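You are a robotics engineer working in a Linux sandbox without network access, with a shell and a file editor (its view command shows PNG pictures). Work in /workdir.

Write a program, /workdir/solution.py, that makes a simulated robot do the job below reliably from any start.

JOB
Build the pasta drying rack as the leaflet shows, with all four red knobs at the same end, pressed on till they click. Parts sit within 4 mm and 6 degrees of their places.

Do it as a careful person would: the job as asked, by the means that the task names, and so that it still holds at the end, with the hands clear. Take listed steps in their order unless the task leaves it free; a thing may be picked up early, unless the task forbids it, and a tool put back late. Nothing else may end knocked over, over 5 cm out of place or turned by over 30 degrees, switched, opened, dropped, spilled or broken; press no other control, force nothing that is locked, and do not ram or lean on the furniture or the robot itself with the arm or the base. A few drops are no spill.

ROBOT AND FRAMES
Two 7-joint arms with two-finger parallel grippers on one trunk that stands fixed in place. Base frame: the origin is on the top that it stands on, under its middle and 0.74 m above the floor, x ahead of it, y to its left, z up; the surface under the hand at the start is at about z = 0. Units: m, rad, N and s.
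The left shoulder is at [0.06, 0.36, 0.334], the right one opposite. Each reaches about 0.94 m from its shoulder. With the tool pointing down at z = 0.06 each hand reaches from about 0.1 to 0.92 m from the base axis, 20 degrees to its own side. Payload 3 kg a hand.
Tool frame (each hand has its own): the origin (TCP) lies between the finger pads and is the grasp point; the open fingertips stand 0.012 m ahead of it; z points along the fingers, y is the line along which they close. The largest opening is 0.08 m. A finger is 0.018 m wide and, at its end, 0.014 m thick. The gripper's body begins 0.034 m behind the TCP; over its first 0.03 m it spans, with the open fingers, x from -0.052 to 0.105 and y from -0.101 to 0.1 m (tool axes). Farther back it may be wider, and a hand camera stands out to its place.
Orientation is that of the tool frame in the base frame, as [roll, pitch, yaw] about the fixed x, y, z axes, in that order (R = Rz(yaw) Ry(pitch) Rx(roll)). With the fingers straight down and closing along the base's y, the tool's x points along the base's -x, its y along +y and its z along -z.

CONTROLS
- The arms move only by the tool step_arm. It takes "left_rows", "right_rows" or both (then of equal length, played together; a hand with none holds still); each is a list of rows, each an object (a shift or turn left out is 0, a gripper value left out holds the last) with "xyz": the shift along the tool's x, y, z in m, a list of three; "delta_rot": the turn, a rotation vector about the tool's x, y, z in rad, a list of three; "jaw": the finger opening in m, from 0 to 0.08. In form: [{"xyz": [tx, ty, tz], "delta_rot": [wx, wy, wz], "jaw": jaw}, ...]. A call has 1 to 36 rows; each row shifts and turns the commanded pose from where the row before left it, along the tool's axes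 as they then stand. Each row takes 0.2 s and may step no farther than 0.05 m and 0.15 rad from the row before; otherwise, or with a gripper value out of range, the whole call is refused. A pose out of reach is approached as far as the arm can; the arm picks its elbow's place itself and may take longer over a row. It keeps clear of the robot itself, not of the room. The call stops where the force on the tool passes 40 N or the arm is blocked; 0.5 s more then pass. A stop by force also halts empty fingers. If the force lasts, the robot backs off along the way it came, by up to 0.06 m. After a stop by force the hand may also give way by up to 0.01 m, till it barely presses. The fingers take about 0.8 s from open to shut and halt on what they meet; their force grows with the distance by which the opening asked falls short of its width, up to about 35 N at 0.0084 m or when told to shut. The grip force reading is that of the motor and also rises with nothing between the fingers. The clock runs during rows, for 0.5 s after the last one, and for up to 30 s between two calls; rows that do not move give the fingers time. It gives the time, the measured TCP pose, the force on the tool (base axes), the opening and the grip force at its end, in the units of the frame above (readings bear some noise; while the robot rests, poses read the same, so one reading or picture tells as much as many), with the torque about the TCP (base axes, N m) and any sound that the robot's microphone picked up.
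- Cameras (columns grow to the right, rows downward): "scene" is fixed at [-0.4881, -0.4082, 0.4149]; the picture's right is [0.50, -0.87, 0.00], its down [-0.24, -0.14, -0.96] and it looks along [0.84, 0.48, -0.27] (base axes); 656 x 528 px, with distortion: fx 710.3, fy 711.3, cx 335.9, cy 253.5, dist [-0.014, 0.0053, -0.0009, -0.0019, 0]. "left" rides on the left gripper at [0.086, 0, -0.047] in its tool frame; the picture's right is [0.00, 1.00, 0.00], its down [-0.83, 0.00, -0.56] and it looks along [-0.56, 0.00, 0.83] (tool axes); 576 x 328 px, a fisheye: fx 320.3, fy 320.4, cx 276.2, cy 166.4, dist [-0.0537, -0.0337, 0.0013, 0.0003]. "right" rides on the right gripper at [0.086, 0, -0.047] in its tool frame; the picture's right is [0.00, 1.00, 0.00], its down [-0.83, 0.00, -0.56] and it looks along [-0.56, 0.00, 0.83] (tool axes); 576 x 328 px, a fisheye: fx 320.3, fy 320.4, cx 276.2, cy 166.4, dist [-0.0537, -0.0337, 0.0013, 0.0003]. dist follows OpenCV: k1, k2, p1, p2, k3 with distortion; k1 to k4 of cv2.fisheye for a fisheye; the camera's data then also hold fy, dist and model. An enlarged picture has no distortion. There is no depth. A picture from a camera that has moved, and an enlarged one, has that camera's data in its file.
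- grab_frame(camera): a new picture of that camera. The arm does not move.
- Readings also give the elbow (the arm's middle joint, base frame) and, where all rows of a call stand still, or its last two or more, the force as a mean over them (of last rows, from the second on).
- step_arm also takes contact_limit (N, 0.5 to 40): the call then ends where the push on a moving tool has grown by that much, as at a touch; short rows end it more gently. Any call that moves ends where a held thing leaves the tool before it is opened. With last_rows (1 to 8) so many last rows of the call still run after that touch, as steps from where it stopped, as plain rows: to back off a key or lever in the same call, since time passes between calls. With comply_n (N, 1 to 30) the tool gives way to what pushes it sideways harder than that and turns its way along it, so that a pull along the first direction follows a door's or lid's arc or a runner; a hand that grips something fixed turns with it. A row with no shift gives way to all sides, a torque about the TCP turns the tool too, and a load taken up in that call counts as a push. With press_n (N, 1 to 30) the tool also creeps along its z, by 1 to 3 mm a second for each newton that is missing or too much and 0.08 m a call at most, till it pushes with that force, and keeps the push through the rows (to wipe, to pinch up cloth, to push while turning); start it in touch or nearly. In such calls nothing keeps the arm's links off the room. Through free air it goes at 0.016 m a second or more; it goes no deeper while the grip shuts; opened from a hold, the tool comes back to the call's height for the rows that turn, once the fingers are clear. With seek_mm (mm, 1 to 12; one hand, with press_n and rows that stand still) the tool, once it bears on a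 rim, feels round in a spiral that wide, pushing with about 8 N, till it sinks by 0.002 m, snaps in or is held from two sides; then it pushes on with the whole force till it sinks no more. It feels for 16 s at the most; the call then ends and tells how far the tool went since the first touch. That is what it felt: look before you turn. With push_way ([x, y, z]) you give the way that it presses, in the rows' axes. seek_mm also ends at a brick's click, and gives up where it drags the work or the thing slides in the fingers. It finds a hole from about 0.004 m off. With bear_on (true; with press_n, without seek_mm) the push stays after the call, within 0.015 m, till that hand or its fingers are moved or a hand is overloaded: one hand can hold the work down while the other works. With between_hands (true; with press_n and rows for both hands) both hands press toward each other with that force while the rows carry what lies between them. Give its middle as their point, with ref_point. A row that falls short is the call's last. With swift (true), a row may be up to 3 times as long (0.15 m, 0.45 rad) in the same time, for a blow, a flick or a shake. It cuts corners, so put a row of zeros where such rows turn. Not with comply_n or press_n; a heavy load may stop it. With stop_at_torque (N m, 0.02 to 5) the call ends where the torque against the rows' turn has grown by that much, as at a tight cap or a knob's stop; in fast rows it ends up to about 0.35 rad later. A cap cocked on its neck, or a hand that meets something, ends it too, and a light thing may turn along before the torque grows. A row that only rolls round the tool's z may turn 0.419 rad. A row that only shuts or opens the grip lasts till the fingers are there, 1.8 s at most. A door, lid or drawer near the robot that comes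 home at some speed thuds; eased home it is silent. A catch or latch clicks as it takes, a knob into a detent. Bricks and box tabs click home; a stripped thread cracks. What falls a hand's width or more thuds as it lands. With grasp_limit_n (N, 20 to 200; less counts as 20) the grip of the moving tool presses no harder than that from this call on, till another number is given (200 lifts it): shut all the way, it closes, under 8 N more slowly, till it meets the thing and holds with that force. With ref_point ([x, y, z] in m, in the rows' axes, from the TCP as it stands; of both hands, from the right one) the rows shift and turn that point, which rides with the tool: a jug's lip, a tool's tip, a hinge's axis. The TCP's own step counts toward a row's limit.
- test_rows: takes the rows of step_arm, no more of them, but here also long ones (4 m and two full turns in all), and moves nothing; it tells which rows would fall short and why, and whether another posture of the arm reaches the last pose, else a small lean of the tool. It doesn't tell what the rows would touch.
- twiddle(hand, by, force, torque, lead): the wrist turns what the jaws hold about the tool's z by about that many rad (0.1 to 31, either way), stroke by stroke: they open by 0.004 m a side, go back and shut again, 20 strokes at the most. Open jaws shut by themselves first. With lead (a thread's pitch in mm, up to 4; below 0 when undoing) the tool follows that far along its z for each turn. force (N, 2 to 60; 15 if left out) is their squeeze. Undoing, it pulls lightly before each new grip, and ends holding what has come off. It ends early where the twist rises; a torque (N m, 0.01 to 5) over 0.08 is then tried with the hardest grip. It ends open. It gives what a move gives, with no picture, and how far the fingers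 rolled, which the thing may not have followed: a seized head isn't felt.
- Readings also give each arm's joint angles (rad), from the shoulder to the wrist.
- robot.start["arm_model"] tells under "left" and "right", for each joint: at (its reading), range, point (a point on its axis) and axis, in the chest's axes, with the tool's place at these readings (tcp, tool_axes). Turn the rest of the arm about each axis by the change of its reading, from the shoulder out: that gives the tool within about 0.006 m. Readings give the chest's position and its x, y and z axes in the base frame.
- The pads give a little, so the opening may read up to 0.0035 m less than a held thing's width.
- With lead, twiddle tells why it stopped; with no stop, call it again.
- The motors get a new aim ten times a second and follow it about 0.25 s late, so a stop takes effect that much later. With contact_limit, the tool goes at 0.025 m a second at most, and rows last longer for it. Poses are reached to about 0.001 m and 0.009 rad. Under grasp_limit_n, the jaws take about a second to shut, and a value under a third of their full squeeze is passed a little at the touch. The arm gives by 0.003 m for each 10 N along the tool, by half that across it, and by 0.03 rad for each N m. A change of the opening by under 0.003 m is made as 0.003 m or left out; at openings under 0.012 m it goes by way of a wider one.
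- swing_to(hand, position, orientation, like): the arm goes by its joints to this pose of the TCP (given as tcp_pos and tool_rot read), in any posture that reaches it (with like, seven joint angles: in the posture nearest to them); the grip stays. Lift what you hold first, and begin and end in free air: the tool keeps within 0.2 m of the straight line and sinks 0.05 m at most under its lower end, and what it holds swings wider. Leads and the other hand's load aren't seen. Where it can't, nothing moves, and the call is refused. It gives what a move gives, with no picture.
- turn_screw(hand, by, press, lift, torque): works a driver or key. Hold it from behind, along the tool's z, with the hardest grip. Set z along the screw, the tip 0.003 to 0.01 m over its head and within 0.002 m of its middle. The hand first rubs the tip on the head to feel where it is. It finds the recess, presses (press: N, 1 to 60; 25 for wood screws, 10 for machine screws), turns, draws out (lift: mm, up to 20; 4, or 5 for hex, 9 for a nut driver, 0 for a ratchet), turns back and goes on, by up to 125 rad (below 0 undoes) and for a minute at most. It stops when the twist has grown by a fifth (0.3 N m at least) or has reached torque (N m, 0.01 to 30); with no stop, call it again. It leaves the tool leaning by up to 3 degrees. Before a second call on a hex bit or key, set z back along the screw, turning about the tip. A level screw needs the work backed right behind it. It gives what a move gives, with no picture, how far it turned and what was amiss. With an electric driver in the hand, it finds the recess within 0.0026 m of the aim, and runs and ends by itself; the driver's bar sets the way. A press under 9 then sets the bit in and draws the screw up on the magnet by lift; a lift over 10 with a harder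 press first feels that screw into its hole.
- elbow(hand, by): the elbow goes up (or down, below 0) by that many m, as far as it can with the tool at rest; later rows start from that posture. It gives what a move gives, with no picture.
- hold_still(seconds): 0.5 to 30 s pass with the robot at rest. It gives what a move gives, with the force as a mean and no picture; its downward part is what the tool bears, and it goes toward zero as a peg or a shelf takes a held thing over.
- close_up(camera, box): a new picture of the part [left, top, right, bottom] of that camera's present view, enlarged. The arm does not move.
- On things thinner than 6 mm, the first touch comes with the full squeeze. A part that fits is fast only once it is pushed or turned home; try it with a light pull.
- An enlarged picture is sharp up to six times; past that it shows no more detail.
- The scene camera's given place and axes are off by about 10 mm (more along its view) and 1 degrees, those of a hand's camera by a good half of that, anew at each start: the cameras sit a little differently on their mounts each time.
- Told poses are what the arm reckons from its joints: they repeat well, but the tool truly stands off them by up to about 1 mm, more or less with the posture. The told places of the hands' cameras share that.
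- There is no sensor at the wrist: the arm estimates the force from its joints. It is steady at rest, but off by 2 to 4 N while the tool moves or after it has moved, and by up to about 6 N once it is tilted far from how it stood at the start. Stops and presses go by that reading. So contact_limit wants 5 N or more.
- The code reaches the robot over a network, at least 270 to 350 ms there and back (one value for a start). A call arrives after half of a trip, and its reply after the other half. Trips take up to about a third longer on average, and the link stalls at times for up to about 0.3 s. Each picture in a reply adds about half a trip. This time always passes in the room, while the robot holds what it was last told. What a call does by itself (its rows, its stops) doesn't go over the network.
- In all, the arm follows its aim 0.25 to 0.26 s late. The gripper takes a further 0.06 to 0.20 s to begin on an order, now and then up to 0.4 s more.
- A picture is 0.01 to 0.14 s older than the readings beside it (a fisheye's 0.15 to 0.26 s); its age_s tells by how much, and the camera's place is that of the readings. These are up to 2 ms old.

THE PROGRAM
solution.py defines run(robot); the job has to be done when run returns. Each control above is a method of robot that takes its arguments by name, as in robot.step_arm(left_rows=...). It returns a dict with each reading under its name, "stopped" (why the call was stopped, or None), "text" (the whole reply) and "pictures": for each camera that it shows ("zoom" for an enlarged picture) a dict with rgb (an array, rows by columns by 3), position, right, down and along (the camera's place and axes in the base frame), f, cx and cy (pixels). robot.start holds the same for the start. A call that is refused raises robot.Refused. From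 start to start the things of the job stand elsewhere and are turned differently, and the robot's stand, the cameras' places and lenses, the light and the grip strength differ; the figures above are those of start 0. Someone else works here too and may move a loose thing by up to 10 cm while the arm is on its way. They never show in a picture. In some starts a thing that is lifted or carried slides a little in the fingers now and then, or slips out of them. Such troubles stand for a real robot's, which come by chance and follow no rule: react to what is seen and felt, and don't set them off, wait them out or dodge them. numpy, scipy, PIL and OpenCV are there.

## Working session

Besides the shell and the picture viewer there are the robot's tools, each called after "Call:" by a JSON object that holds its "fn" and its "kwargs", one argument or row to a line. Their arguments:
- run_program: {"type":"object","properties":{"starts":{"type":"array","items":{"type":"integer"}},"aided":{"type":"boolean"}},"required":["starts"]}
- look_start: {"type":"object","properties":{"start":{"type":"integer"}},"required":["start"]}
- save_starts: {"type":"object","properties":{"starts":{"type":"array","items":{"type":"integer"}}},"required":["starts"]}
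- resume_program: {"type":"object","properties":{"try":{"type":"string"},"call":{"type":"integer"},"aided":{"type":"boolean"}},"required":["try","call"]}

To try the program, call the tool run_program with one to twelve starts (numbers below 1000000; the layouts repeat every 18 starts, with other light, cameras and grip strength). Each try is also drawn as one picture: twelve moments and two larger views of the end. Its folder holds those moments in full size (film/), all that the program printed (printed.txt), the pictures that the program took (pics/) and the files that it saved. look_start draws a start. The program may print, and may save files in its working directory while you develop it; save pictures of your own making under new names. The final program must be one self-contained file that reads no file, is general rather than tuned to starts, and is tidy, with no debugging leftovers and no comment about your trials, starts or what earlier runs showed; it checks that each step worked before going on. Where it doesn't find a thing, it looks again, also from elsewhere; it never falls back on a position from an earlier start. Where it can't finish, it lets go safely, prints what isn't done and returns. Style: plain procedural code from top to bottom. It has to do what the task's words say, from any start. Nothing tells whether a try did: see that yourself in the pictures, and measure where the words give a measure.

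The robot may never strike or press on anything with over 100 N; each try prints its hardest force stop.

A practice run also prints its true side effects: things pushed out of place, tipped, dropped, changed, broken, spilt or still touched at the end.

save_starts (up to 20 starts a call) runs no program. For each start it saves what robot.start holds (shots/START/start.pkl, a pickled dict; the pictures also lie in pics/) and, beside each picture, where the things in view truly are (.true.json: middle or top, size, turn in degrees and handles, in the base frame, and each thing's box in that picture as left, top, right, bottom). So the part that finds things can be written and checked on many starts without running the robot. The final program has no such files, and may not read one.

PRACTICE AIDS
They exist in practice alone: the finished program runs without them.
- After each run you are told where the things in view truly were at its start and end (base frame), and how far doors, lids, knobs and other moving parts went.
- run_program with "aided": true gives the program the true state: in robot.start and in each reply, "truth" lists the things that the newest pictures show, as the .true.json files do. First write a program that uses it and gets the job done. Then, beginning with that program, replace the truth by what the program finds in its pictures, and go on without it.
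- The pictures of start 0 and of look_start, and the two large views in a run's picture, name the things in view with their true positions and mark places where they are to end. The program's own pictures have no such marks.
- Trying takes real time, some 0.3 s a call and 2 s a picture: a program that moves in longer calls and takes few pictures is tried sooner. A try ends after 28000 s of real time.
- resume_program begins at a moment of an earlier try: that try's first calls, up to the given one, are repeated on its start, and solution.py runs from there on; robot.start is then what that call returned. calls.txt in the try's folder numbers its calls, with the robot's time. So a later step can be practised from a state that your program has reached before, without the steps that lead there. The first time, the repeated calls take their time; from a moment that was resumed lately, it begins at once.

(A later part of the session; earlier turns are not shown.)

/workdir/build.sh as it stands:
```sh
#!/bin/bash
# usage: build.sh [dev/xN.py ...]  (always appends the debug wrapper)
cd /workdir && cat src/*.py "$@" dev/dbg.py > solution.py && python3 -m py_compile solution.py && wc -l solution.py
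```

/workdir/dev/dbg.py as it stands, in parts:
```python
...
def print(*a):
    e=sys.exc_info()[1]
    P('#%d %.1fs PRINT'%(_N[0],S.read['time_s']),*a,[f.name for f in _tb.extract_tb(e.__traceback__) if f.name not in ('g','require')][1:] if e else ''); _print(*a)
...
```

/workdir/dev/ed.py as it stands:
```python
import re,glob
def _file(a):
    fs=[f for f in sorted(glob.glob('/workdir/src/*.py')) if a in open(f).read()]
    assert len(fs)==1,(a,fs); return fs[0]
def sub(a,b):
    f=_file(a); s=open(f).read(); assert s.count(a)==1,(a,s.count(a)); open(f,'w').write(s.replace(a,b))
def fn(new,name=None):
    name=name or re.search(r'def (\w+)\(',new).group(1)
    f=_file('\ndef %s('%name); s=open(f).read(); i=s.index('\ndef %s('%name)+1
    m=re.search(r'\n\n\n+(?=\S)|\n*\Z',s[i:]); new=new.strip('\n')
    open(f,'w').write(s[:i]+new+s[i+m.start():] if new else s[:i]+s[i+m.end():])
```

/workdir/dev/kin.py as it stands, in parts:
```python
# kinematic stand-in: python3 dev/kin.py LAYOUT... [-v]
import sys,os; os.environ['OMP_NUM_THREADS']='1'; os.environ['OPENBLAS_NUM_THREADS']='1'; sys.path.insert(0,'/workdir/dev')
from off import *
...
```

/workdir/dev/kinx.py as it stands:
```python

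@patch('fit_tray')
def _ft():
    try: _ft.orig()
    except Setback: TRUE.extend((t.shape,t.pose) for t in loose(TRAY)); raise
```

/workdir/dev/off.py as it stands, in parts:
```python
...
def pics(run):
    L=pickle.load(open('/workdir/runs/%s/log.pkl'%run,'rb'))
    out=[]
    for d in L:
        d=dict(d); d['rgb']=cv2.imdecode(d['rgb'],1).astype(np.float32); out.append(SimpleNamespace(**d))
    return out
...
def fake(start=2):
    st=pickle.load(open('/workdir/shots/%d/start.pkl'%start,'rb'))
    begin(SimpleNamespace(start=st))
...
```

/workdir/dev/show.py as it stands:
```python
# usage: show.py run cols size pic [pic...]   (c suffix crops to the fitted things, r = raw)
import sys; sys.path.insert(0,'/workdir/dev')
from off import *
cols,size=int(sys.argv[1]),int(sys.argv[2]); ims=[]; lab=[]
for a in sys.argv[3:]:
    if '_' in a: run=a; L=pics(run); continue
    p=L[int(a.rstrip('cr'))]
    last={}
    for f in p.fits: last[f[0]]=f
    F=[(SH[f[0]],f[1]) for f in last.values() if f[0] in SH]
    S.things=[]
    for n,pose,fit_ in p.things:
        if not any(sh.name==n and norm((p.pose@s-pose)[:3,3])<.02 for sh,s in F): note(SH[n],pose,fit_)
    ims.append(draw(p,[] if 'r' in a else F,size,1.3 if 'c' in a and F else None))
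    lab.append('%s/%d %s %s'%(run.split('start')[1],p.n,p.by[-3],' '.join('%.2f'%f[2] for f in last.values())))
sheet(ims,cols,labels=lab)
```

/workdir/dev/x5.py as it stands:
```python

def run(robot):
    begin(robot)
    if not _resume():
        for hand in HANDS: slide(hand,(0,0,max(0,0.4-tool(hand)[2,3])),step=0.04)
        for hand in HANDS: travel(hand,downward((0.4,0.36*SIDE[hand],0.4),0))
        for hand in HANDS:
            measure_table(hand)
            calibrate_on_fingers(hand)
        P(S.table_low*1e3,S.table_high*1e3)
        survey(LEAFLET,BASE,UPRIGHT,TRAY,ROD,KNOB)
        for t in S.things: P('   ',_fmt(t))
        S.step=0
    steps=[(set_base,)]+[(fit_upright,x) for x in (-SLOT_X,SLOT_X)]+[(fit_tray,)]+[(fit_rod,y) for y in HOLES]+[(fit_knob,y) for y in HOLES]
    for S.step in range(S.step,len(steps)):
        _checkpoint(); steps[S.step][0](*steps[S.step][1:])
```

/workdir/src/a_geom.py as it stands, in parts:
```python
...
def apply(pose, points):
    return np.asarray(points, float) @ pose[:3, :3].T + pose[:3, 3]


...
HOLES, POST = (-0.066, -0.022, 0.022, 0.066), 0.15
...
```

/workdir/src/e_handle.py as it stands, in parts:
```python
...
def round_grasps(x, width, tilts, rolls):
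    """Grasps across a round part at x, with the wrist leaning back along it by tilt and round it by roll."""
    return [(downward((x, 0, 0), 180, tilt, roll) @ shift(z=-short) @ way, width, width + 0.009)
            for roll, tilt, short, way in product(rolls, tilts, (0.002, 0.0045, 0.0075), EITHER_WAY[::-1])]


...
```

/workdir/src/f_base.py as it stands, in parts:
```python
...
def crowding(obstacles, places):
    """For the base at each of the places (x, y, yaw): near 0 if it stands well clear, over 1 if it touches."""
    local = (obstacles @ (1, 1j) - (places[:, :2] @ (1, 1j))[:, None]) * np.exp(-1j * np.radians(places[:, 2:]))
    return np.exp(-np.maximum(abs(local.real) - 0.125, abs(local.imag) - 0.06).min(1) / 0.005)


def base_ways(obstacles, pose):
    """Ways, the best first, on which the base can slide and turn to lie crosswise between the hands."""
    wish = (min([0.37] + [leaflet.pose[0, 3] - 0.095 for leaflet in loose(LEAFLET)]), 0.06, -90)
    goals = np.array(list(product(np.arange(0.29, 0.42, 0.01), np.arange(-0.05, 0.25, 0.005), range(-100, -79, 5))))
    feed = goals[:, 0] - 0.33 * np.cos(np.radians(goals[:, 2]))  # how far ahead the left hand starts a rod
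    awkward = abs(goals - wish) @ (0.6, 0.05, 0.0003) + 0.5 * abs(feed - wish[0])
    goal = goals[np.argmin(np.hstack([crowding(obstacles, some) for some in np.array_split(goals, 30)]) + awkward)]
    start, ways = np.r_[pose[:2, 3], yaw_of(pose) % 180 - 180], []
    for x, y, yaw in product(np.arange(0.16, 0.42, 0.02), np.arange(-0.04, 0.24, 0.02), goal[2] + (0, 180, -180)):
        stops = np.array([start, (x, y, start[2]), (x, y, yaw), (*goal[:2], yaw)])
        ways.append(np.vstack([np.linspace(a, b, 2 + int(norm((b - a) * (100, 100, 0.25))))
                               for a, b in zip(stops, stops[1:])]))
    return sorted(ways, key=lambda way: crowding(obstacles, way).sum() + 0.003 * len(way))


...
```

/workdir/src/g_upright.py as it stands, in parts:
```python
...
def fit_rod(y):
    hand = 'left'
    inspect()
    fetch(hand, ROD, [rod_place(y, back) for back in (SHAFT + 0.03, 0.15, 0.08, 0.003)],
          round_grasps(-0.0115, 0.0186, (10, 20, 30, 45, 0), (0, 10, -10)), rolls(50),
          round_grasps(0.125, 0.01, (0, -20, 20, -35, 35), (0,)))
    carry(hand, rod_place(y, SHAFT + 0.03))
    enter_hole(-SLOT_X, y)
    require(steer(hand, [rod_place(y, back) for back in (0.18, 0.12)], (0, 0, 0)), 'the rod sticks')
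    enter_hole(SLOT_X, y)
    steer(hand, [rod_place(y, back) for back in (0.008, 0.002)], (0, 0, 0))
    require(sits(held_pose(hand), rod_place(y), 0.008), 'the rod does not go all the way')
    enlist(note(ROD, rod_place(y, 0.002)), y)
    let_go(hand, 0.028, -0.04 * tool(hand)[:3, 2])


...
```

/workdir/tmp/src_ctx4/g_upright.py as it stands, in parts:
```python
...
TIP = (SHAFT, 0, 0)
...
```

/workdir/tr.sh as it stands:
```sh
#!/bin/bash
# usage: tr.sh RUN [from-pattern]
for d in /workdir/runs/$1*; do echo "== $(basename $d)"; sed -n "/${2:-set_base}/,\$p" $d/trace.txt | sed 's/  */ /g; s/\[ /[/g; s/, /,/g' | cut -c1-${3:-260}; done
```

```bash
cd /workdir && python3 - <<'X'
import sys; sys.path.insert(0,'/workdir/dev')
from ed import *
sub("round_grasps(0.125, 0.01, (0, -20, 20, -35, 35), (0,)))","[grasp for x in (0.11, 0.185) for grasp in round_grasps(x, 0.01, (0, -20, 20, -35, 35), (0,))])")
sub("    goal = goals[np.argmin(np.hstack([crowding(obstacles, some) for some in np.array_split(goals, 30)]) + awkward)]",
"    crowded = np.hstack([crowding(obstacles, some) for some in np.array_split(goals, 30)])\n    goal = goals[np.argmin(crowded ** 2 + 0.2 * crowded + awkward)]")
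X
./build.sh; timeout 570 python3 dev/kin.py 2>&1 | cut -c1-520 > tmp/kin.txt; cat tmp/kin.txt | sed "s/r u\[[^ ]* //g; s/r t\[[^ ]* //; s/'l:slip_knob_on\/lay_fingers:things': -[12].[07], 'l:fit_knob\/slide_both:things': -[12].[07]//; s/l r\[0,-10,0\]/R/g; s/PRINT The rack is built/OK/"
```

```text
1548 solution.py
0: 40s 406 calls base [350. 125. -90.] {}
   R[30,0,0] R[10,0,0] R[10,0,0] R[10,0,0] K K l k[0,0,90][-20,0,0]    SHORT left 3.4 PUT[253,-65,21,-90] K l k[0,0,90][-20,0,0]    SHORT left 5.2 PUT[253,-65,21,-90] K OK.
1: 10s 96 calls base [370. 150. -90.] {}
   PRINT Setback: the tray is off its place. PRINT Setback: the tray lies where it cannot be taken. PRINT Giving up,as 2 tries have failed. Not done: the tray,rod 1,rod 2,rod 3,rod 4,knob 1,knob 2,knob 3,knob 4,truing up.
2: 45s 453 calls base [370.  35. -90.] {'l:slip_knob_on/lay_fingers:things': -1.1, 'l:fit_knob/slide_both:things': -1.1}
   l r[10,-10,-2][30,0,0] R[10,0,0] l r[0,-20,0][10,0,0] l r[-11,-20,4] l k[0,0,90] PUT[180,40,11,-90] K l k[0,10,90] PUT[180,40,11,-90] K l k[0,0,90] PUT[180,40,11,-90] K l k[0,30,90][-10,0,0] PUT[180,40,11,-90] K OK.
3: 44s 424 calls base [370.  40. -90.] {'l:slip_knob_on/lay_fingers:things': -1.1, 'l:fit_knob/slide_both:things': -1.1}
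   R[20,0,0] R[10,0,0] l r[-11,-20,4] r r[0,0,0][-10,0,0] PUT[395,441,27,-83] R[10,0,0] l k[0,0,90] PUT[180,-40,11,-135] K l k[0,20,90][-10,0,0] PUT[180,-40,11,-135] K l k[0,0,90] PUT[180,-40,11,-135] K PRINT Setback: the right hand found no place to look from. PRINT Setback: the right hand found no place to look from. PRINT Giving up,as 2 tries have failed. Not done: knob 4,truing up.
4: 39s 382 calls base [350. 105. -90.] {'r:stereo/travel:other': -6.2, }
   l r[0,30,180][30,0,0] R[10,0,0] l r[0,-20,0][10,0,0] l r[0,30,180] K K K l k[0,0,90] PUT[311,-159,21,-86] K OK.
5: 36s 365 calls base [370. 200. -90.] {}
   R[20,0,0] R[10,0,0] R[10,0,0] R[10,0,0] K K K K OK.
6: 39s 395 calls base [370. 110. -90.] {}
   R[20,0,0] R[10,0,0] l r[0,-20,0][10,0,0] l r[12,29,-174] K K l k[0,0,90][-10,0,0] PUT[299,-116,21,-78] K l k[0,0,90][-10,0,0] PUT[299,-116,21,-78] K OK.
7: 39s 396 calls base [370.  70. -90.] {'l:slip_knob_on/lay_fingers:things': -1.1, 'l:fit_knob/slide_both:things': -1.1}
   l r[10,-10,-2][30,0,0] R[10,0,0] l r[0,30,180] l r[0,45,180][-10,0,0] K K K l k[0,0,90][-10,0,0] PUT[243,-101,21,-93] K OK.
8: 38s 384 calls base [370. 135. -90.] {}
   R[20,0,0] R[10,0,0] R[10,0,0] R[10,0,0] K K K l k[0,0,-90][-40,0,0] PUT[303,-65,21,-90] K OK.
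9: 35s 361 calls base [370. 135. -90.] {}
   l r[10,-10,-2][30,0,0] R[10,0,0] R[10,0,0] R[10,0,0] K K K K OK.
10: 41s 408 calls base [360. 175. -90.] {}
   R[20,0,0] R[10,0,0] R[10,0,0] l r[0,-20,0][10,0,0] K K l k[0,0,90] PUT[243,-69,21,-89] K l k[0,0,90] PUT[243,-69,21,-89] K OK.
11: 38s 380 calls base [370. 150. -90.] {}
   R[20,0,0] R[10,0,0] R[10,0,0] l r[0,30,180] K K K l k[0,0,-90][-30,0,0] PUT[290,-53,21,-89] K OK.
12: 42s 425 calls base [390.  90. -85.] {'l:slip_knob_on/lay_fingers:things': -1.1, 'l:fit_knob/slide_both:things': -1.1}
   R[20,0,0] R[10,0,0] l r[0,30,180] l r[0,45,180] K l k[0,0,90][-10,0,0] PUT[293,-115,21,-86] K l k[0,0,90][-10,0,0] PUT[293,-115,21,-86] K l k[0,0,90][-10,0,0] PUT[293,-115,21,-86] K OK.
13: 31s 276 calls base [370.  -0. -90.] {}
   l r[10,-10,-2][30,0,0] R[10,0,0] l r[0,30,180] r r[0,0,0] PUT[407,388,27,-92] l r[10,-10,-2][20,0,0] PRINT Setback: the way to the knob is blocked. PRINT Setback: the way to the knob is blocked. PRINT Giving up,as 2 tries have failed. Not done: knob 1,knob 2,knob 3,knob 4,truing up.
14: 35s 361 calls base [370. 135. -85.] {}
   R[30,0,0] R[10,0,0] l r[0,-20,0][10,0,0] l r[0,45,180] K K K K OK.
15: 45s 450 calls base [370.  60. -90.] {'l:slip_knob_on/lay_fingers:things': -1.1, 'l:fit_knob/slide_both:things': -1.1}
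   R[20,0,0] R[10,0,0] l r[0,30,180] r r[0,0,0][-10,0,0] PUT[328,483,27,-74] R[10,0,0] K l k[0,30,-90] PUT[160,120,11,-90] K l k[0,0,90][40,0,0] PUT[327,-154,21,-100] K l k[0,0,90][20,0,0] PUT[160,120,11,-90] K OK.
16: 42s 424 calls base [370.   5. -90.] {}
   R[20,0,0] R[10,0,0] R[10,0,0] l r[0,-20,0][10,0,0] K l k[0,0,90] PUT[348,-220,21,-84] K l k[0,0,90][-20,0,0] PUT[348,-220,21,-84] K l k[0,10,90][-30,0,0] PUT[348,-220,21,-84] K OK.
17: 37s 418 calls base [350. 100. -90.] {}
   R[30,0,0] R[10,0,0] l r[0,30,180] l r[12,29,-174] K l k[0,10,-90][-30,0,0] PUT[286,-111,21,-94] K l k[0,0,-90][-40,0,0] PUT[286,-111,21,-94] K l k[0,0,-90][-40,0,0] PUT[286,-111,21,-94] K OK.
```

Call:
{"fn": "run_program", "kwargs": {
  "starts": [37,38,41],
  "aided": true
}}

```text
start 37: the program ran to its end; ended at 415 s after 190 calls; force stops 0; side effects: none; picture: runs/023_start37/film.png
truly, at the start (base frame, m): pasta rack base middle [0.352, 0.095, 0.019], turned -175.0 degrees; flour tray middle [0.425, -0.042, 0.018], turned 167.0 degrees; rack upright middle [0.388, -0.209, 0.094], turned -74.0 degrees; rack upright middle [0.407, -0.272, 0.094], turned -74.0 degrees; drying rod middle [0.237, 0.499, 0.027], turned 157.0 degrees; drying rod middle [0.284, 0.479, 0.027], turned 157.0 degrees; drying rod middle [0.331, 0.46, 0.027], turned 157.0 degrees; drying rod middle [0.376, 0.44, 0.027], turned -23.0 degrees; rod knob middle [0.266, -0.094, 0.021], turned 16.0 degrees; rod knob middle [0.283, -0.152, 0.021], turned 16.0 degrees; rod knob middle [0.323, -0.077, 0.021], turned 16.0 degrees; rod knob middle [0.34, -0.135, 0.021], turned 16.0 degrees; pasta rack leaflet middle [0.596, 0.356, 0.133], turned -90.0 degrees; upright board middle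 [0.376, -0.166, 0.015], turned -74.0 degrees; rod board middle [0.307, 0.47, 0.014], turned -113.0 degrees; gingham napkin middle [0.326, -0.468, 0.021], its own corners [[0.291, -0.417, 0.0], [0.237, -0.488, 0.0], [0.437, -0.566, 0.0], [0.397, -0.399, 0.0]], 32% lying open
truly, at the end (base frame, m): pasta rack base middle [0.371, 0.15, 0.019], turned -90.0 degrees; flour tray middle [0.372, 0.14, 0.04], turned -90.0 degrees; rack upright middle [0.37, 0.24, 0.094], turned 90.0 degrees; rack upright middle [0.371, 0.06, 0.094], turned 90.0 degrees; drying rod middle [0.237, 0.499, 0.027], turned 157.0 degrees; drying rod middle [0.284, 0.479, 0.027], turned 157.0 degrees; drying rod middle [0.331, 0.46, 0.027], turned 157.0 degrees; drying rod middle [0.376, 0.44, 0.027], turned -23.0 degrees; rod knob middle [0.266, -0.094, 0.021], turned 17.0 degrees; rod knob middle [0.283, -0.152, 0.021], turned 17.0 degrees; rod knob middle [0.323, -0.077, 0.021], turned 17.0 degrees; rod knob middle [0.34, -0.135, 0.021], turned 17.0 degrees; gingham napkin middle [0.326, -0.468, 0.021], its own corners [[0.291, -0.417, 0.0], [0.237, -0.488, 0.0], [0.437, -0.566, 0.0], [0.397, -0.399, 0.0]], 32% lying open; rod board middle [0.307, 0.47, 0.014], turned -113.0 degrees; pasta rack leaflet middle [0.596, 0.356, 0.133], turned -90.0 degrees
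Setback: the tray is off its place.
Setback: the tray lies where it cannot be taken.
Setback: the tray lies where it cannot be taken.
Setback: the tray lies where it cannot be taken.
Setback: the tray lies where it cannot be taken.
Setback: the tray lies where it cannot be taken.
Giving up, as 6 tries have failed. Not done: the tray, rod 1, rod 2, rod 3, rod 4, knob 1, knob 2, knob 3, knob 4, truing up.

start 38: the program ran to its end; ended at 918 s after 464 calls; force stops 0; side effects: none; picture: runs/023_start38/film.png
truly, at the start (base frame, m): pasta rack base middle [0.237, -0.005, 0.019], turned 51.0 degrees; flour tray middle [0.393, -0.261, 0.018], turned -94.0 degrees; rack upright middle [0.315, -0.362, 0.094], turned -94.0 degrees; rack upright middle [0.31, -0.427, 0.094], turned -94.0 degrees; drying rod middle [0.242, 0.364, 0.027], turned 168.0 degrees; drying rod middle [0.291, 0.354, 0.027], turned 168.0 degrees; drying rod middle [0.34, 0.343, 0.027], turned 168.0 degrees; drying rod middle [0.389, 0.332, 0.027], turned -12.0 degrees; rod knob middle [0.242, -0.211, 0.021], turned -5.0 degrees; rod knob middle [0.237, -0.271, 0.021], turned -5.0 degrees; rod knob middle [0.301, -0.216, 0.021], turned -5.0 degrees; rod knob middle [0.297, -0.276, 0.021], turned -5.0 degrees; pasta rack leaflet middle [0.582, 0.263, 0.133], turned -88.0 degrees; rod board middle [0.315, 0.348, 0.014], turned -102.0 degrees
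truly, at the end (base frame, m): pasta rack base middle [0.371, 0.034, 0.019], turned 90.0 degrees; flour tray middle [0.393, -0.261, 0.018], turned -94.0 degrees; rack upright middle [0.315, -0.362, 0.094], turned -94.0 degrees; rack upright middle [0.31, -0.427, 0.094], turned -94.0 degrees; drying rod middle [0.242, 0.364, 0.027], turned 168.0 degrees; drying rod middle [0.291, 0.354, 0.027], turned 168.0 degrees; drying rod middle [0.34, 0.343, 0.027], turned 168.0 degrees; drying rod middle [0.389, 0.332, 0.027], turned -12.0 degrees; rod knob middle [0.242, -0.211, 0.021], turned -5.0 degrees; rod knob middle [0.237, -0.271, 0.021], turned -5.0 degrees; rod knob middle [0.301, -0.216, 0.021], turned -5.0 degrees; rod knob middle [0.297, -0.276, 0.021], turned -5.0 degrees; gingham napkin middle [0.326, -0.618, 0.021], its own corners [[0.291, -0.567, 0.0], [0.237, -0.638, 0.0], [0.437, -0.716, 0.0], [0.397, -0.549, 0.0]], 32% lying open; rod board middle [0.315, 0.348, 0.014], turned -102.0 degrees; upright board middle [0.319, -0.318, 0.015], turned -94.0 degrees; pasta rack leaflet middle [0.582, 0.263, 0.133], turned -88.0 degrees
Setback: no upright is where it seemed to be.
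Setback: no upright is where it seemed to be.
Setback: no upright is where it seemed to be.
Setback: no upright is where it seemed to be.
Setback: no upright is where it seemed to be.
Setback: no upright is where it seemed to be.
Giving up, as 6 tries have failed. Not done: upright 1, upright 2, the tray, rod 1, rod 2, rod 3, rod 4, knob 1, knob 2, knob 3, knob 4, truing up.

start 41: the program ran to its end; ended at 931 s after 499 calls; force stops 0; side effects: none; picture: runs/023_start41/film.png
truly, at the start (base frame, m): pasta rack base middle [0.337, 0.195, 0.019], turned -99.0 degrees; flour tray middle [0.442, -0.021, 0.018], turned -126.0 degrees; rack upright middle [0.328, -0.16, 0.094], turned -90.0 degrees; rack upright middle [0.328, -0.225, 0.094], turned -90.0 degrees; drying rod middle [0.245, 0.563, 0.027], turned 174.0 degrees; drying rod middle [0.295, 0.557, 0.027], turned 174.0 degrees; drying rod middle [0.346, 0.552, 0.027], turned 174.0 degrees; drying rod middle [0.395, 0.547, 0.027], turned -6.0 degrees; rod knob middle [0.243, -0.015, 0.021], turned 0.0 degrees; rod knob middle [0.243, -0.075, 0.021], turned 0.0 degrees; rod knob middle [0.303, -0.015, 0.021], turned 0.0 degrees; rod knob middle [0.303, -0.075, 0.021], turned 0.0 degrees; pasta rack leaflet middle [0.596, 0.498, 0.133], turned -85.0 degrees; upright board middle [0.328, -0.115, 0.015], turned -90.0 degrees; rod board middle [0.32, 0.555, 0.014], turned -96.0 degrees
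truly, at the end (base frame, m): pasta rack base middle [0.371, 0.195, 0.019], turned -90.0 degrees; flour tray middle [0.37, 0.196, 0.04], turned -90.0 degrees; rack upright middle [0.371, 0.286, 0.094], turned 90.0 degrees; rack upright middle [0.37, 0.106, 0.094], turned 90.0 degrees; drying rod middle [0.437, 0.204, 0.159], turned 180.0 degrees; drying rod middle [0.393, 0.207, 0.159], turned 180.0 degrees; drying rod middle [0.349, 0.208, 0.159], turned 180.0 degrees; drying rod middle [0.305, 0.206, 0.159], turned 179.0 degrees; rod knob middle [0.243, -0.015, 0.021], turned 0.0 degrees; rod knob middle [0.243, -0.075, 0.021], turned 0.0 degrees; rod knob middle [0.303, -0.015, 0.021], turned 0.0 degrees; rod knob middle [0.303, -0.075, 0.021], turned 0.0 degrees; gingham napkin middle [0.326, -0.418, 0.021], its own corners [[0.291, -0.367, 0.0], [0.237, -0.438, 0.0], [0.437, -0.516, 0.0], [0.397, -0.349, 0.0]], 32% lying open; pasta rack leaflet middle [0.596, 0.498, 0.133], turned -85.0 degrees; rod board middle [0.32, 0.555, 0.014], turned -96.0 degrees
Setback: the fingers missed the knob.
Setback: the left hand does not get to the end of the rod.
Setback: the left hand does not get to the end of the rod.
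Setback: the left hand does not get to the end of the rod.
Setback: the left hand does not get to the end of the rod.
Setback: the left hand does not get to the end of the rod.
Giving up, as 6 tries have failed. Not done: knob 1, knob 2, knob 3, knob 4, truing up.
```

```bash
cd /workdir && ./tr.sh 023_start38 fit_upright 200 | head -12; ./tr.sh 023_start41 fit_rod 260 | grep -v "locate\|examine\|CHECK\|-> None" | head -50; tail -1 runs/023*/trace.txt
```

```text
== 023_start38
#60 125.7s > fit_upright [-0.09]
#61 130.5s > examine [right,uprightT[311.0,-427.4,159.9][0.1,-0.0,-94.5]]
 #63 132.1s examine -> None
#63 132.1s > survey [upright]
 #73 146.6s survey -> None
#73 146.6s > examine [right,uprightT[310.4,-426.5,159.8][0.1,-0.0,-94.5]]
 #75 154.7s examine -> None
#75 154.7s > survey [upright]
 #85 169.5s survey -> None
#85 169.5s > examine [right,uprightT[310.7,-426.6,159.9][0.0,-0.0,-94.5]]
 #87 177.4s examine -> None
== 023_start41
#133 264.1s > fit_rod [-0.066]
 inspect 40 b[369.7,194.7,30.7]0.98 u[-90.1,0.6,129.5]0.88 u[90.4,0.4,129.3]0.94 t[-0.8,-0.2,1.8]1.00
#140 277.9s > pick [left,rodT[404.7,641.3,26.8][0.0,-0.1,-96.1],[T[-14.1,0.0,7.0][-180.0,20.0,-180.0],0.0186,0.0276,T[0.0,0.0,0.0][20.0,0.0,0.0]]]
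#178 345.4s > fit_rod [-0.022]
 inspect 50 b[370.1,195.0,30.1]0.98 u[-90.1,0.3,130.0]0.88 u[91.8,0.4,129.8]0.90 t[-0.8,-0.3,2.3]1.00 r[-99.5,-64.8,129.7]0.91
#186 362.8s > pick [left,rodT[355.9,646.5,27.5][-0.0,-0.2,-96.1],[T[-11.8,0.0,2.0][-180.0,10.0,-180.0],0.0186,0.0276,T[0.0,0.0,0.0][10.0,0.0,0.0]]]
#249 463.4s > fit_rod [0.022]
 inspect 66 b[370.0,194.7,29.9]0.97 u[-90.2,0.5,130.2]0.83 u[89.9,0.1,129.7]0.80 t[-0.8,0.1,1.4]0.88 r[-99.9,-64.7,130.3]0.86 r[-104.5,-21.5,130.0]0.82
#257 478.5s > pick [left,rodT[305.4,650.8,26.2][0.0,-0.2,-96.2],[T[-11.8,0.0,2.0][-180.0,10.0,-180.0],0.0186,0.0276,T[0.0,0.0,0.0][0.0,0.0,0.0]]]
#331 594.8s > fit_rod [0.066]
 inspect 85 b[370.2,194.8,29.5]0.93 u[-90.0,0.6,130.7]0.80 u[90.1,0.2,129.7]0.77 t[-0.8,-0.6,1.8]0.71 r[-100.5,-64.3,131.0]0.84 r[-104.5,-21.0,130.6]0.87 r[-102.2,22.8,130.5]0.77
#339 616.6s > pick [left,rodT[255.2,657.1,27.8][-0.0,0.3,-96.2],[T[-11.8,0.0,2.0][-180.0,10.0,-180.0],0.0186,0.0276,T[0.0,0.0,0.0][0.0,0.0,0.0]]]
#377 681.5s > fit_knob [-0.066]
 inspect 95 b[370.1,194.8,29.2]0.81 u[-90.3,0.6,130.1]0.77 u[90.0,0.3,129.9]0.74 t[-0.8,-0.5,2.0]0.76 r[-104.6,-64.1,131.4]0.91 r[-107.1,-20.5,130.8]0.86 r[-104.7,23.2,131.1]0.76 r[-104.0,66.8,130.6]0.82
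#385 700.1s > pick [right,knobT[302.7,-15.3,20.0][0.0,0.1,-89.9],[T[2.0,0.0,7.5][180.0,0.0,-0.0],0.022,0.031,T[0.0,0.0,0.0][0.0,0.0,0.0]]]
#391 709.0s PRINT Setback: the fingers missed the knob. ['fit_knob','slip_knob_on','fetch','pick','close_on']
#394 714.2s > find_rack []
 inspect 100 b[370.8,194.6,29.7]0.91 u[-91.3,-1.4,128.0]0.65 u[89.6,-0.1,130.0]0.75 t[-0.9,-4.6,1.6]0.68 r[-105.4,-64.2,130.7]0.92 r[-107.7,-20.6,130.2]0.85 r[-105.2,23.2,130.5]0.72 r[-104.2,66.7,130.2]0.95
#399 722.9s > fit_knob [-0.066]
 inspect 101 b[370.3,194.4,29.8]0.90 u[-91.4,-1.7,128.1]0.66 u[89.7,0.0,129.3]0.72 t[-0.9,-6.8,1.1]0.75 r[-105.3,-63.9,130.7]0.91 r[-107.6,-20.3,130.1]0.81 r[-105.1,23.5,130.2]0.68 r[-104.1,66.9,130.0]0.92
#405 734.8s > pick [right,knobT[302.5,-15.6,20.1][0.0,0.0,-90.1],[T[2.0,0.0,7.5][180.0,0.0,-0.0],0.022,0.031,T[0.0,0.0,0.0][0.0,0.0,0.0]]]
#418 759.1s > lay_fingers [left,T[302.6,306.8,157.8][0.0,-0.5,-89.6]]
#419 762.0s PRINT Setback: the left hand does not get to the end of the rod. ['fit_knob','slip_knob_on','lay_fingers']
#421 764.2s > find_rack []
 inspect 108 b[370.1,195.2,29.7]0.90 u[-90.2,0.6,129.2]0.77 u[90.4,0.2,129.5]0.72 t[-0.5,-3.8,1.4]0.72 r[-104.5,-64.2,130.4]0.85 r[-106.8,-20.4,130.3]0.87 r[-106.1,23.3,130.2]0.89 r[-103.6,66.8,129.9]0.79
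#426 775.8s > fit_knob [-0.066]
 inspect 109 b[370.0,195.1,29.6]0.90 u[-90.2,0.5,129.5]0.75 u[90.3,0.3,129.3]0.69 t[-0.5,-0.7,1.3]0.75 r[-104.7,-64.3,130.0]0.90 r[-106.9,-20.5,130.3]0.86 r[-106.1,23.3,130.2]0.86 r[-103.7,67.0,129.8]0.86
#435 796.6s > lay_fingers [left,T[305.0,307.5,158.9][0.0,-0.2,-90.3]]
#436 799.3s PRINT Setback: the left hand does not get to the end of the rod. ['fit_knob','slip_knob_on','lay_fingers']
#438 801.6s > find_rack []
 inspect 113 b[370.3,194.6,30.0]0.89 u[-90.6,0.2,129.0]0.68 u[89.7,0.2,129.5]0.70 t[-0.8,-0.3,1.0]0.63 r[-105.4,-64.7,129.7]0.95 r[-107.5,-20.8,130.0]0.87 r[-106.8,22.9,129.9]0.94 r[-104.4,66.4,129.6]0.86
#444 813.8s > fit_knob [-0.066]
 inspect 114 b[370.5,194.7,30.3]0.89 u[-90.4,0.2,129.4]0.66 u[89.7,0.1,129.4]0.68 t[-0.8,-0.3,0.7]0.64 r[-105.4,-64.8,129.3]0.97 r[-107.5,-21.0,129.7]0.87 r[-106.8,22.8,129.6]0.93 r[-104.3,66.2,129.4]0.87
#453 834.7s > lay_fingers [left,T[305.3,307.2,159.3][0.0,-0.1,-90.4]]
#454 837.4s PRINT Setback: the left hand does not get to the end of the rod. ['fit_knob','slip_knob_on','lay_fingers']
#456 839.7s > find_rack []
 inspect 118 b[370.1,194.6,30.2]0.98 u[-90.7,0.4,129.2]0.77 u[89.7,0.1,129.6]0.73 t[-0.8,-0.5,1.0]0.70 r[-105.7,-64.3,129.6]0.92 r[-107.7,-20.4,129.8]0.90 r[-107.0,23.3,129.7]0.97 r[-104.5,66.8,129.3]0.87
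#462 852.0s > fit_knob [-0.066]
 inspect 119 b[370.0,194.6,29.9]0.98 u[-90.5,0.5,129.5]0.75 u[89.6,0.2,129.6]0.75 t[-0.8,-0.6,1.2]0.70 r[-105.5,-64.3,129.9]0.95 r[-107.5,-20.5,129.9]0.88 r[-106.8,23.3,129.9]0.96 r[-104.3,66.7,129.5]0.85
#471 872.7s > lay_fingers [left,T[304.8,306.9,158.9][0.0,-0.2,-90.2]]
#472 875.3s PRINT Setback: the left hand does not get to the end of the rod. ['fit_knob','slip_knob_on','lay_fingers']
#474 877.7s > find_rack []
 inspect 123 b[370.4,194.3,30.1]0.90 u[-91.0,-1.5,128.7]0.63 u[89.4,0.1,129.8]0.74 t[-0.9,-4.5,1.2]0.67 r[-105.7,-64.2,129.7]0.93 r[-107.8,-20.4,129.7]0.85 r[-107.1,23.4,129.7]0.90 r[-104.3,66.9,129.4]0.94
#480 889.8s > fit_knob [-0.066]
 inspect 124 b[370.6,194.4,30.1]0.89 u[-91.3,-1.5,127.9]0.63 u[89.5,-0.0,129.5]0.73 t[-0.9,-4.6,0.9]0.68 r[-105.6,-64.2,129.6]0.91 r[-107.8,-20.4,129.6]0.85 r[-107.1,23.4,129.5]0.89 r[-104.3,66.9,129.4]0.93
#489 910.7s > lay_fingers [left,T[303.2,306.7,157.7][0.0,-0.6,-89.8]]
#490 913.4s PRINT Setback: the left hand does not get to the end of the rod. ['fit_knob','slip_knob_on','lay_fingers']
#492 915.7s PRINT Giving up,as 6 tries have failed. Not done: knob 1,knob 2,knob 3,knob 4,truing up. ['attempt','attempt']
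#493 919.4s > put_down [right,T[302.5,-15.2,20.9][-0.0,-0.3,-90.1]]tail: option used in invalid context -- 1
```

```bash
cd /workdir && ./tr.sh 023_start41 "#385" 260 | head -8; ./tr.sh 022 "CHECKPOINT 423" 260 | tail -5; python3 - <<'X'
import sys; sys.path.insert(0,'dev')
from off import *
L=pics('023_start38')
print([(p.n,p.by[1][:5]) for p in L[10:34]])
X
for r in runs/023*; do tail -n1 $r/trace.txt; done; ./tr.sh 023_start41 "#186" 200 | head -42
```

```text
== 023_start41
 #385 700.1s examine -> knobT[302.7,-15.3,20.0][0.0,0.1,-89.9]
#385 700.1s > pick [right,knobT[302.7,-15.3,20.0][0.0,0.1,-89.9],[T[2.0,0.0,7.5][180.0,0.0,-0.0],0.022,0.031,T[0.0,0.0,0.0][0.0,0.0,0.0]]]
 locate knob [98] T[302.8,-15.5,20.3][-0.0,0.1,-90.0] d [0.2 0.1 0.3 -0. 0.2 -0.8] q 1.00
#391 709.0s PRINT Setback: the fingers missed the knob. ['fit_knob','slip_knob_on','fetch','pick','close_on']
#394 714.2s > find_rack []
 inspect 100 b[370.8,194.6,29.7]0.91 u[-91.3,-1.4,128.0]0.65 u[89.6,-0.1,130.0]0.75 t[-0.9,-4.6,1.6]0.68 r[-105.4,-64.2,130.7]0.92 r[-107.7,-20.6,130.2]0.85 r[-105.2,23.2,130.5]0.72 r[-104.2,66.7,130.2]0.95
 #399 722.9s find_rack -> None
 #427 757.4s examine -> knobT[302.9,-125.4,20.8][-0.0,0.0,-90.0]
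 #427 757.4s choose_grasp -> [T[2.0,-0.0,5.5][180.0,0.0,-0.0],0.022,0.031,T[0.0,0.0,0.0][0.0,0.0,0.0]]
 locate knob [58] T[302.8,-125.2,21.0][-0.0,0.0,-90.0] d [-0.2 -0. 0.2 -0. 0.1 -0.9] q 1.00
SETBACK the fingers missed the knob ['fit_knob','fetch','pick','close_on','require']
real 649 cpu 22 pics 59
[(10, 'overv'), (11, 'overv'), (12, 'overv'), (13, 'overv'), (14, 'exami'), (15, 'next_'), (16, 'clutt'), (17, 'attem'), (18, 'set_b'), (19, 'set_b'), (20, 'set_b'), (21, 'set_b'), (22, 'set_b'), (23, 'set_b'), (24, 'exami'), (25, 'overv'), (26, 'overv'), (27, 'overv'), (28, 'overv'), (29, 'exami'), (30, 'overv'), (31, 'overv'), (32, 'overv'), (33, 'overv')]
real 505 cpu 98 pics 60
real 1000 cpu 277 pics 188
real 1209 cpu 139 pics 127
== 023_start41
 #186 362.8s examine -> rodT[355.9,646.5,27.5][-0.0,-0.2,-96.1]
#186 362.8s > pick [left,rodT[355.9,646.5,27.5][-0.0,-0.2,-96.1],[T[-11.8,0.0,2.0][-180.0,10.0,-180.0],0.0186,0.0276,T[0.0,0.0,0.0][10.0,0.0,0.0]]]
 locate rod [53] T[355.1,647.0,27.4][-0.0,-0.2,-95.9] d [-0.5 -0.8 -0. 0. -0.3 3.9] q 0.60
 #193 375.1s pick -> None
 locate upright [54,55] T[370.9,285.1,159.7][0.0,0.0,-90.2] d [0. -0.1 -0.1 -1. -0.3 0.5] q 0.93
 locate rod [54,55] T[348.9,521.1,159.2][-0.1,0.2,-90.2] d [1. 0. -0.7 -0. 2.6 -4. ] q 0.90
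 locate upright [56] T[370.7,285.3,159.6][-0.1,0.1,-90.2] d [-0. -0. -0.1 -0.6 0.2 0.3] q 0.90
 locate upright [57,58] T[370.0,104.9,159.7][0.0,-0.0,-90.1] d [0.1 -0.1 0. -2. 1.1 0.7] q 0.93
 locate rod [57,58] T[349.0,339.7,158.5][-0.1,-1.0,-90.0] d [0.4 -0.3 0.2 -0. -20.7 3.5] q 0.86
 locate upright [59] T[370.1,97.3,159.7][0.1,3.1,-90.1] d [0.2 -0.2 0.3 -0.2 1. 0.5] q 0.93
 locate upright [60,61] T[369.9,104.9,159.8][0.0,-0.0,-90.1] d [0.2 -0.1 0.1 -1.7 1.5 0.7] q 0.94
 locate rod [60,61] T[349.3,333.9,160.0][-0.1,-1.0,-89.8] d [-0.2 -0.2 0.3 -0. -12.8 3.2] q 0.82
 locate upright [62] T[369.8,97.7,159.8][-0.2,3.1,-90.1] d [0.1 0.1 0.3 -0.5 1.3 -0. ] q 0.93
 locate upright [63,64] T[369.9,105.0,159.9][-0.0,0.0,-90.1] d [0.1 0. 0. -0.2 0.2 0.2] q 0.93
 locate rod [63,64] T[349.5,334.3,160.1][0.0,-0.9,-90.1] d [-0.1 0.1 0.4 -0. -10.6 2.8] q 0.85
 locate upright [65] T[370.0,101.9,159.8][0.0,1.3,-90.1] d [0. -0. 0.1 0.8 1.6 -0.3] q 0.92
 #249 463.4s fit_rod -> None
CHECKPOINT 249
#249 463.4s > fit_rod [0.022]
 inspect 66 b[370.0,194.7,29.9]0.97 u[-90.2,0.5,130.2]0.83 u[89.9,0.1,129.7]0.80 t[-0.8,0.1,1.4]0.88 r[-99.9,-64.7,130.3]0.86 r[-104.5,-21.5,130.0]0.82
#253 472.9s > examine [left,rodT[305.4,652.2,26.6][0.0,0.0,-96.0]]
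 locate rod [67,68] T[305.4,650.8,26.2][0.0,-0.2,-96.2] d [0.3 0.3 0.4 0. -3.5 0.6] q 0.57
 #257 478.5s examine -> rodT[305.4,650.8,26.2][0.0,-0.2,-96.2]
#257 478.5s > pick [left,rodT[305.4,650.8,26.2][0.0,-0.2,-96.2],[T[-11.8,0.0,2.0][-180.0,10.0,-180.0],0.0186,0.0276,T[0.0,0.0,0.0][0.0,0.0,0.0]]]
 locate rod [69] T[304.9,650.8,26.2][-0.0,-0.2,-96.0] d [0. -0.5 0.1 -0. -0.1 3.4] q 0.62
 #264 490.9s pick -> None
 locate upright [70,71] T[371.2,285.0,159.8][0.0,-0.0,-90.2] d [-0. -0.1 -0.2 -1.4 -0.9 0.7] q 0.85
 locate rod [70,71] T[393.7,522.6,160.8][0.0,0.4,-90.2] d [-0.5 0.2 0.6 -0. 4.1 -0.6] q 0.85
 locate upright [72] T[371.1,285.2,159.7][-0.1,0.1,-90.2] d [-0. -0. -0. -0.5 0.3 0.3] q 0.89
 locate upright [73,74] T[369.9,105.1,159.8][-0.0,-0.1,-90.1] d [0.1 -0.1 -0. -0.7 -0.7 0.3] q 0.92
 locate rod [73,74] T[392.5,343.2,159.2][-0.0,-0.2,-90.2] d [0.2 -0.6 0.4 -0. 0.7 -1.3] q 0.89
 locate upright [75] T[369.8,97.9,159.7][0.1,2.8,-90.2] d [0.1 -0.2 0.4 -0.2 0.8 0.3] q 0.93
 locate upright [76,77] T[369.9,104.5,159.8][0.0,0.2,-90.2] d [0. 0. 0. 0.4 0.4 -0.3] q 0.90
 locate rod [76,77] T[393.6,336.1,159.1][-0.0,-1.0,-90.2] d [-0.4 -0.2 0.1 -0. -13.7 0.1] q 0.82
 locate upright [78] T[370.0,97.2,159.7][-0.2,3.3,-90.2] d [0.2 0.1 0.4 -0.7 2.2 0. ] q 0.91
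 locate upright [79,80] T[370.0,102.0,159.9][0.0,1.1,-90.1] d [0. -0.1 -0.2 -0.7 -0.7 0.2] q 0.94
 locate rod [79,80] T[393.9,335.6,158.7][-0.0,-1.5,-90.2] d [0.1 0.6 -0.3 -0. -21.3 1.3] q 0.79
 locate upright [81] T[369.8,97.2,159.9][0.1,3.0,-90.2] d [0. -0. 0.1 0.8 1.1 -0.2] q 0.95
 locate upright [82,83] T[370.0,104.8,159.8][0.0,0.0,-90.1] d [0. -0.1 -0.1 -0.8 0.6 0.1] q 0.93
 locate rod [82,83] T[393.0,335.6,159.3][-0.0,-1.5,-90.2] d [0.1 -0.1 0.5 -0. -20.5 0.3] q 0.83
 locate upright [84] T[369.7,99.4,159.9][0.0,2.3,-90.2] d [0.1 0. 0.2 -0.8 2.8 0.2] q 0.93
```

```bash
cd /workdir && python3 dev/show.py 3 520 023_start41 57 58 59 73 74 023_start38 24r
```

```text
Traceback (most recent call last):
  File "/workdir/dev/show.py", line 13, in <module>
    if not any(sh.name==n and norm((p.pose@s-pose)[:3,3])<.02 for sh,s in F): note(SH[n],pose,fit_)
                                                                              ~~~~^^^^^^^^^^^^^^^^^
TypeError: note() takes 2 positional arguments but 3 were given
```

View /workdir/tmp/m.png

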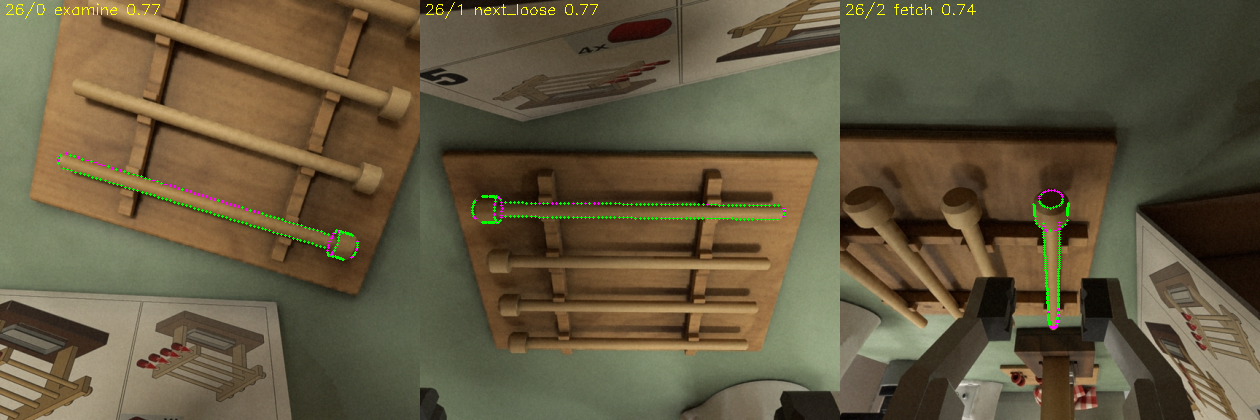

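```bash
cd /workdir && sed -i 's/note(SH\[n\],pose,fit_)/note(SH[n],pose)/' dev/show.py && python3 dev/show.py 3 520 023_start41 57 58 59 73 74 023_start38 24r
```

```text
(no output)
```

View /workdir/tmp/m.png

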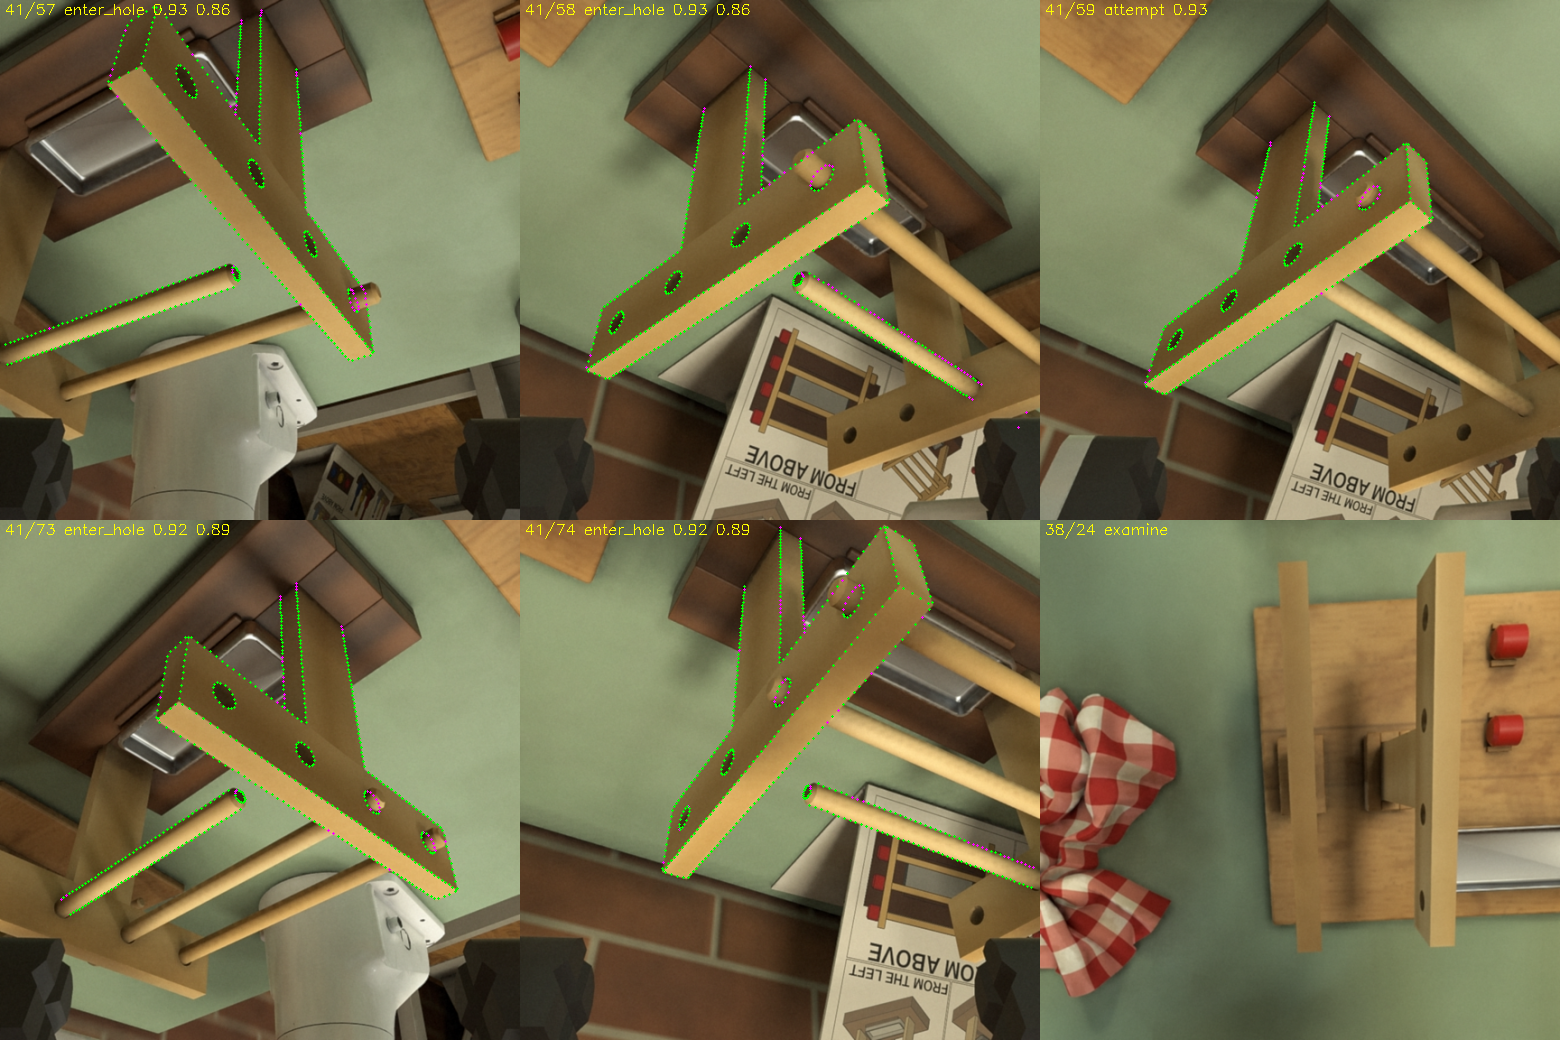

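```bash
cd /workdir && cat > tmp/t3.py <<'X'
import sys; sys.path.insert(0,'dev')
from off import *
L=pics(sys.argv[1]); fake(5)
for p in L:
    if p.by[-1]!='stereo' or 'enter_hole' not in p.by or L[p.n-1].by[-1]!='stereo': continue
    F={f[0]:f for f in p.fits}
    rod=F['rod'][1]; up=F['upright'][1]
    r=inv(up)@rod; tip=apply(r,TIP); y=min(HOLES,key=lambda y:abs(y-tip[1]))
    tr=[t for t in p.truth if 'drying' in t['name'] and t['centre'][2]>.1]
    g=F['rod'][3]; mid=apply(g,(.095,0,0))
    t=min(tr,key=lambda t:norm(np.array(t['centre'])-mid))
    lt=p.hands[0][1]
    print(p.n,'tip',(tip-(0,y,0))*1e3,'dir',r[1:3,0]*1e3,'guess mid',mid*1e3,'true',np.array(t['centre'])*1e3,t.get('size'),'tool',lt[:3,3]*1e3,'%.1f'%np.degrees(np.arcsin(lt[2,0])))
print(t)
X
python3 tmp/t3.py 023_start41 | sed -E 's/([0-9]\.[0-9])[0-9]+ */\1 /g; s/  */ /g'
```

```text
45 tip [-31.2 0.0 -1.9 ] dir [-0.8 -7.2 ] guess mid [305.4 427.6 159.5 ] true [306. 428. 159.] [0.0 , 0.0 , 0.2 ] tool [308.2 536.7 165.8] -18.8
48 tip [-31.1 -2.5 0.6 ] dir [-9.0 6.6 ] guess mid [302.9 246.5 159.1 ] true [303. 247. 160.] [0.0 , 0.0 , 0.2 ] tool [306.5 355.9 165. ] -19.4
55 tip [-29.9 -0.6 -1.2 ] dir [ 0.5 -3.5 ] guess mid [349.0 427.0 159.8 ] true [349. 427. 159.] [0.0 , 0.0 , 0.2 ] tool [349.2 534. 161.8] -10.0
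58 tip [-28.7 1.0 2.3 ] dir [ 2.5 16.3 ] guess mid [349.0 245.1 158.0 ] true [349. 246. 160.] [0.0 , 0.0 , 0.2 ] tool [349.6 353. 160.9] -10.0
61 tip [-22.9 2.1 3.8 ] dir [ 6.5 17.6 ] guess mid [349.5 238.7 160.1 ] true [350. 240. 162.] [0.0 , 0.0 , 0.2 ] tool [350.1 347. 162.2] -9.3
64 tip [-23.2 1.1 3.6 ] dir [-0.1 17.1 ] guess mid [348.9 239.1 160.2 ] true [350. 240. 162.] [0.0 , 0.0 , 0.2 ] tool [350.3 347.2 162.1] -8.6
71 tip [-31.5 -0.3 -0.3 ] dir [-0.4 -7.0 ] guess mid [393.1 427.0 159.9 ] true [393. 428. 160.] [0.0 , 0.0 , 0.2 ] tool [393.5 533.6 162.3] -9.9
74 tip [-32.1 -0.3 0.0 ] dir [-1.9 1.9 ] guess mid [392.7 248.4 159.2 ] true [392. 249. 160.] [0.0 , 0.0 , 0.2 ] tool [392.9 354.5 160.3] -10.5
77 tip [-25.7 0.8 2.6 ] dir [-1.1 20.3 ] guess mid [393.3 240.7 159.3 ] true [394. 242. 161.] [0.0 , 0.0 , 0.2 ] tool [394.2 347. 160.1] -10.5
80 tip [-27.7 1.0 3.6 ] dir [-1.1 44.7 ] guess mid [392.7 240.7 159.4 ] true [394. 241. 161.] [0.0 , 0.0 , 0.2 ] tool [393.8 346.6 160.1] -9.8
83 tip [-24.9 0.2 4.7 ] dir [-0.8 25.5 ] guess mid [392.7 240.7 159.3 ] true [393. 241. 162.] [0.0 , 0.0 , 0.2 ] tool [393. 346.7 160.5] -8.6
90 tip [-29.9 1.0 0.9 ] dir [3.5 1.3 ] guess mid [437.8 426.9 161.2 ] true [438. 426. 161.] [0.0 , 0.0 , 0.2 ] tool [438.2 534. 163.7] -9.9
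93 tip [-30.9 -1.6 2.0 ] dir [-4.0 15.3 ] guess mid [435.6 246.7 158.6 ] true [435. 247. 160.] [0.0 , 0.0 , 0.2 ] tool [436.3 355.3 161.7] -9.9
{'name': 'drying rod', 'centre': [0.4 , 0.2 , 0.1 ], 'size': [0.0 , 0.0 , 0.2 ], 'yaw': -175.0, 'tilt': 89, 'foot_top_z': [0.1 , 0.1 ]}
```

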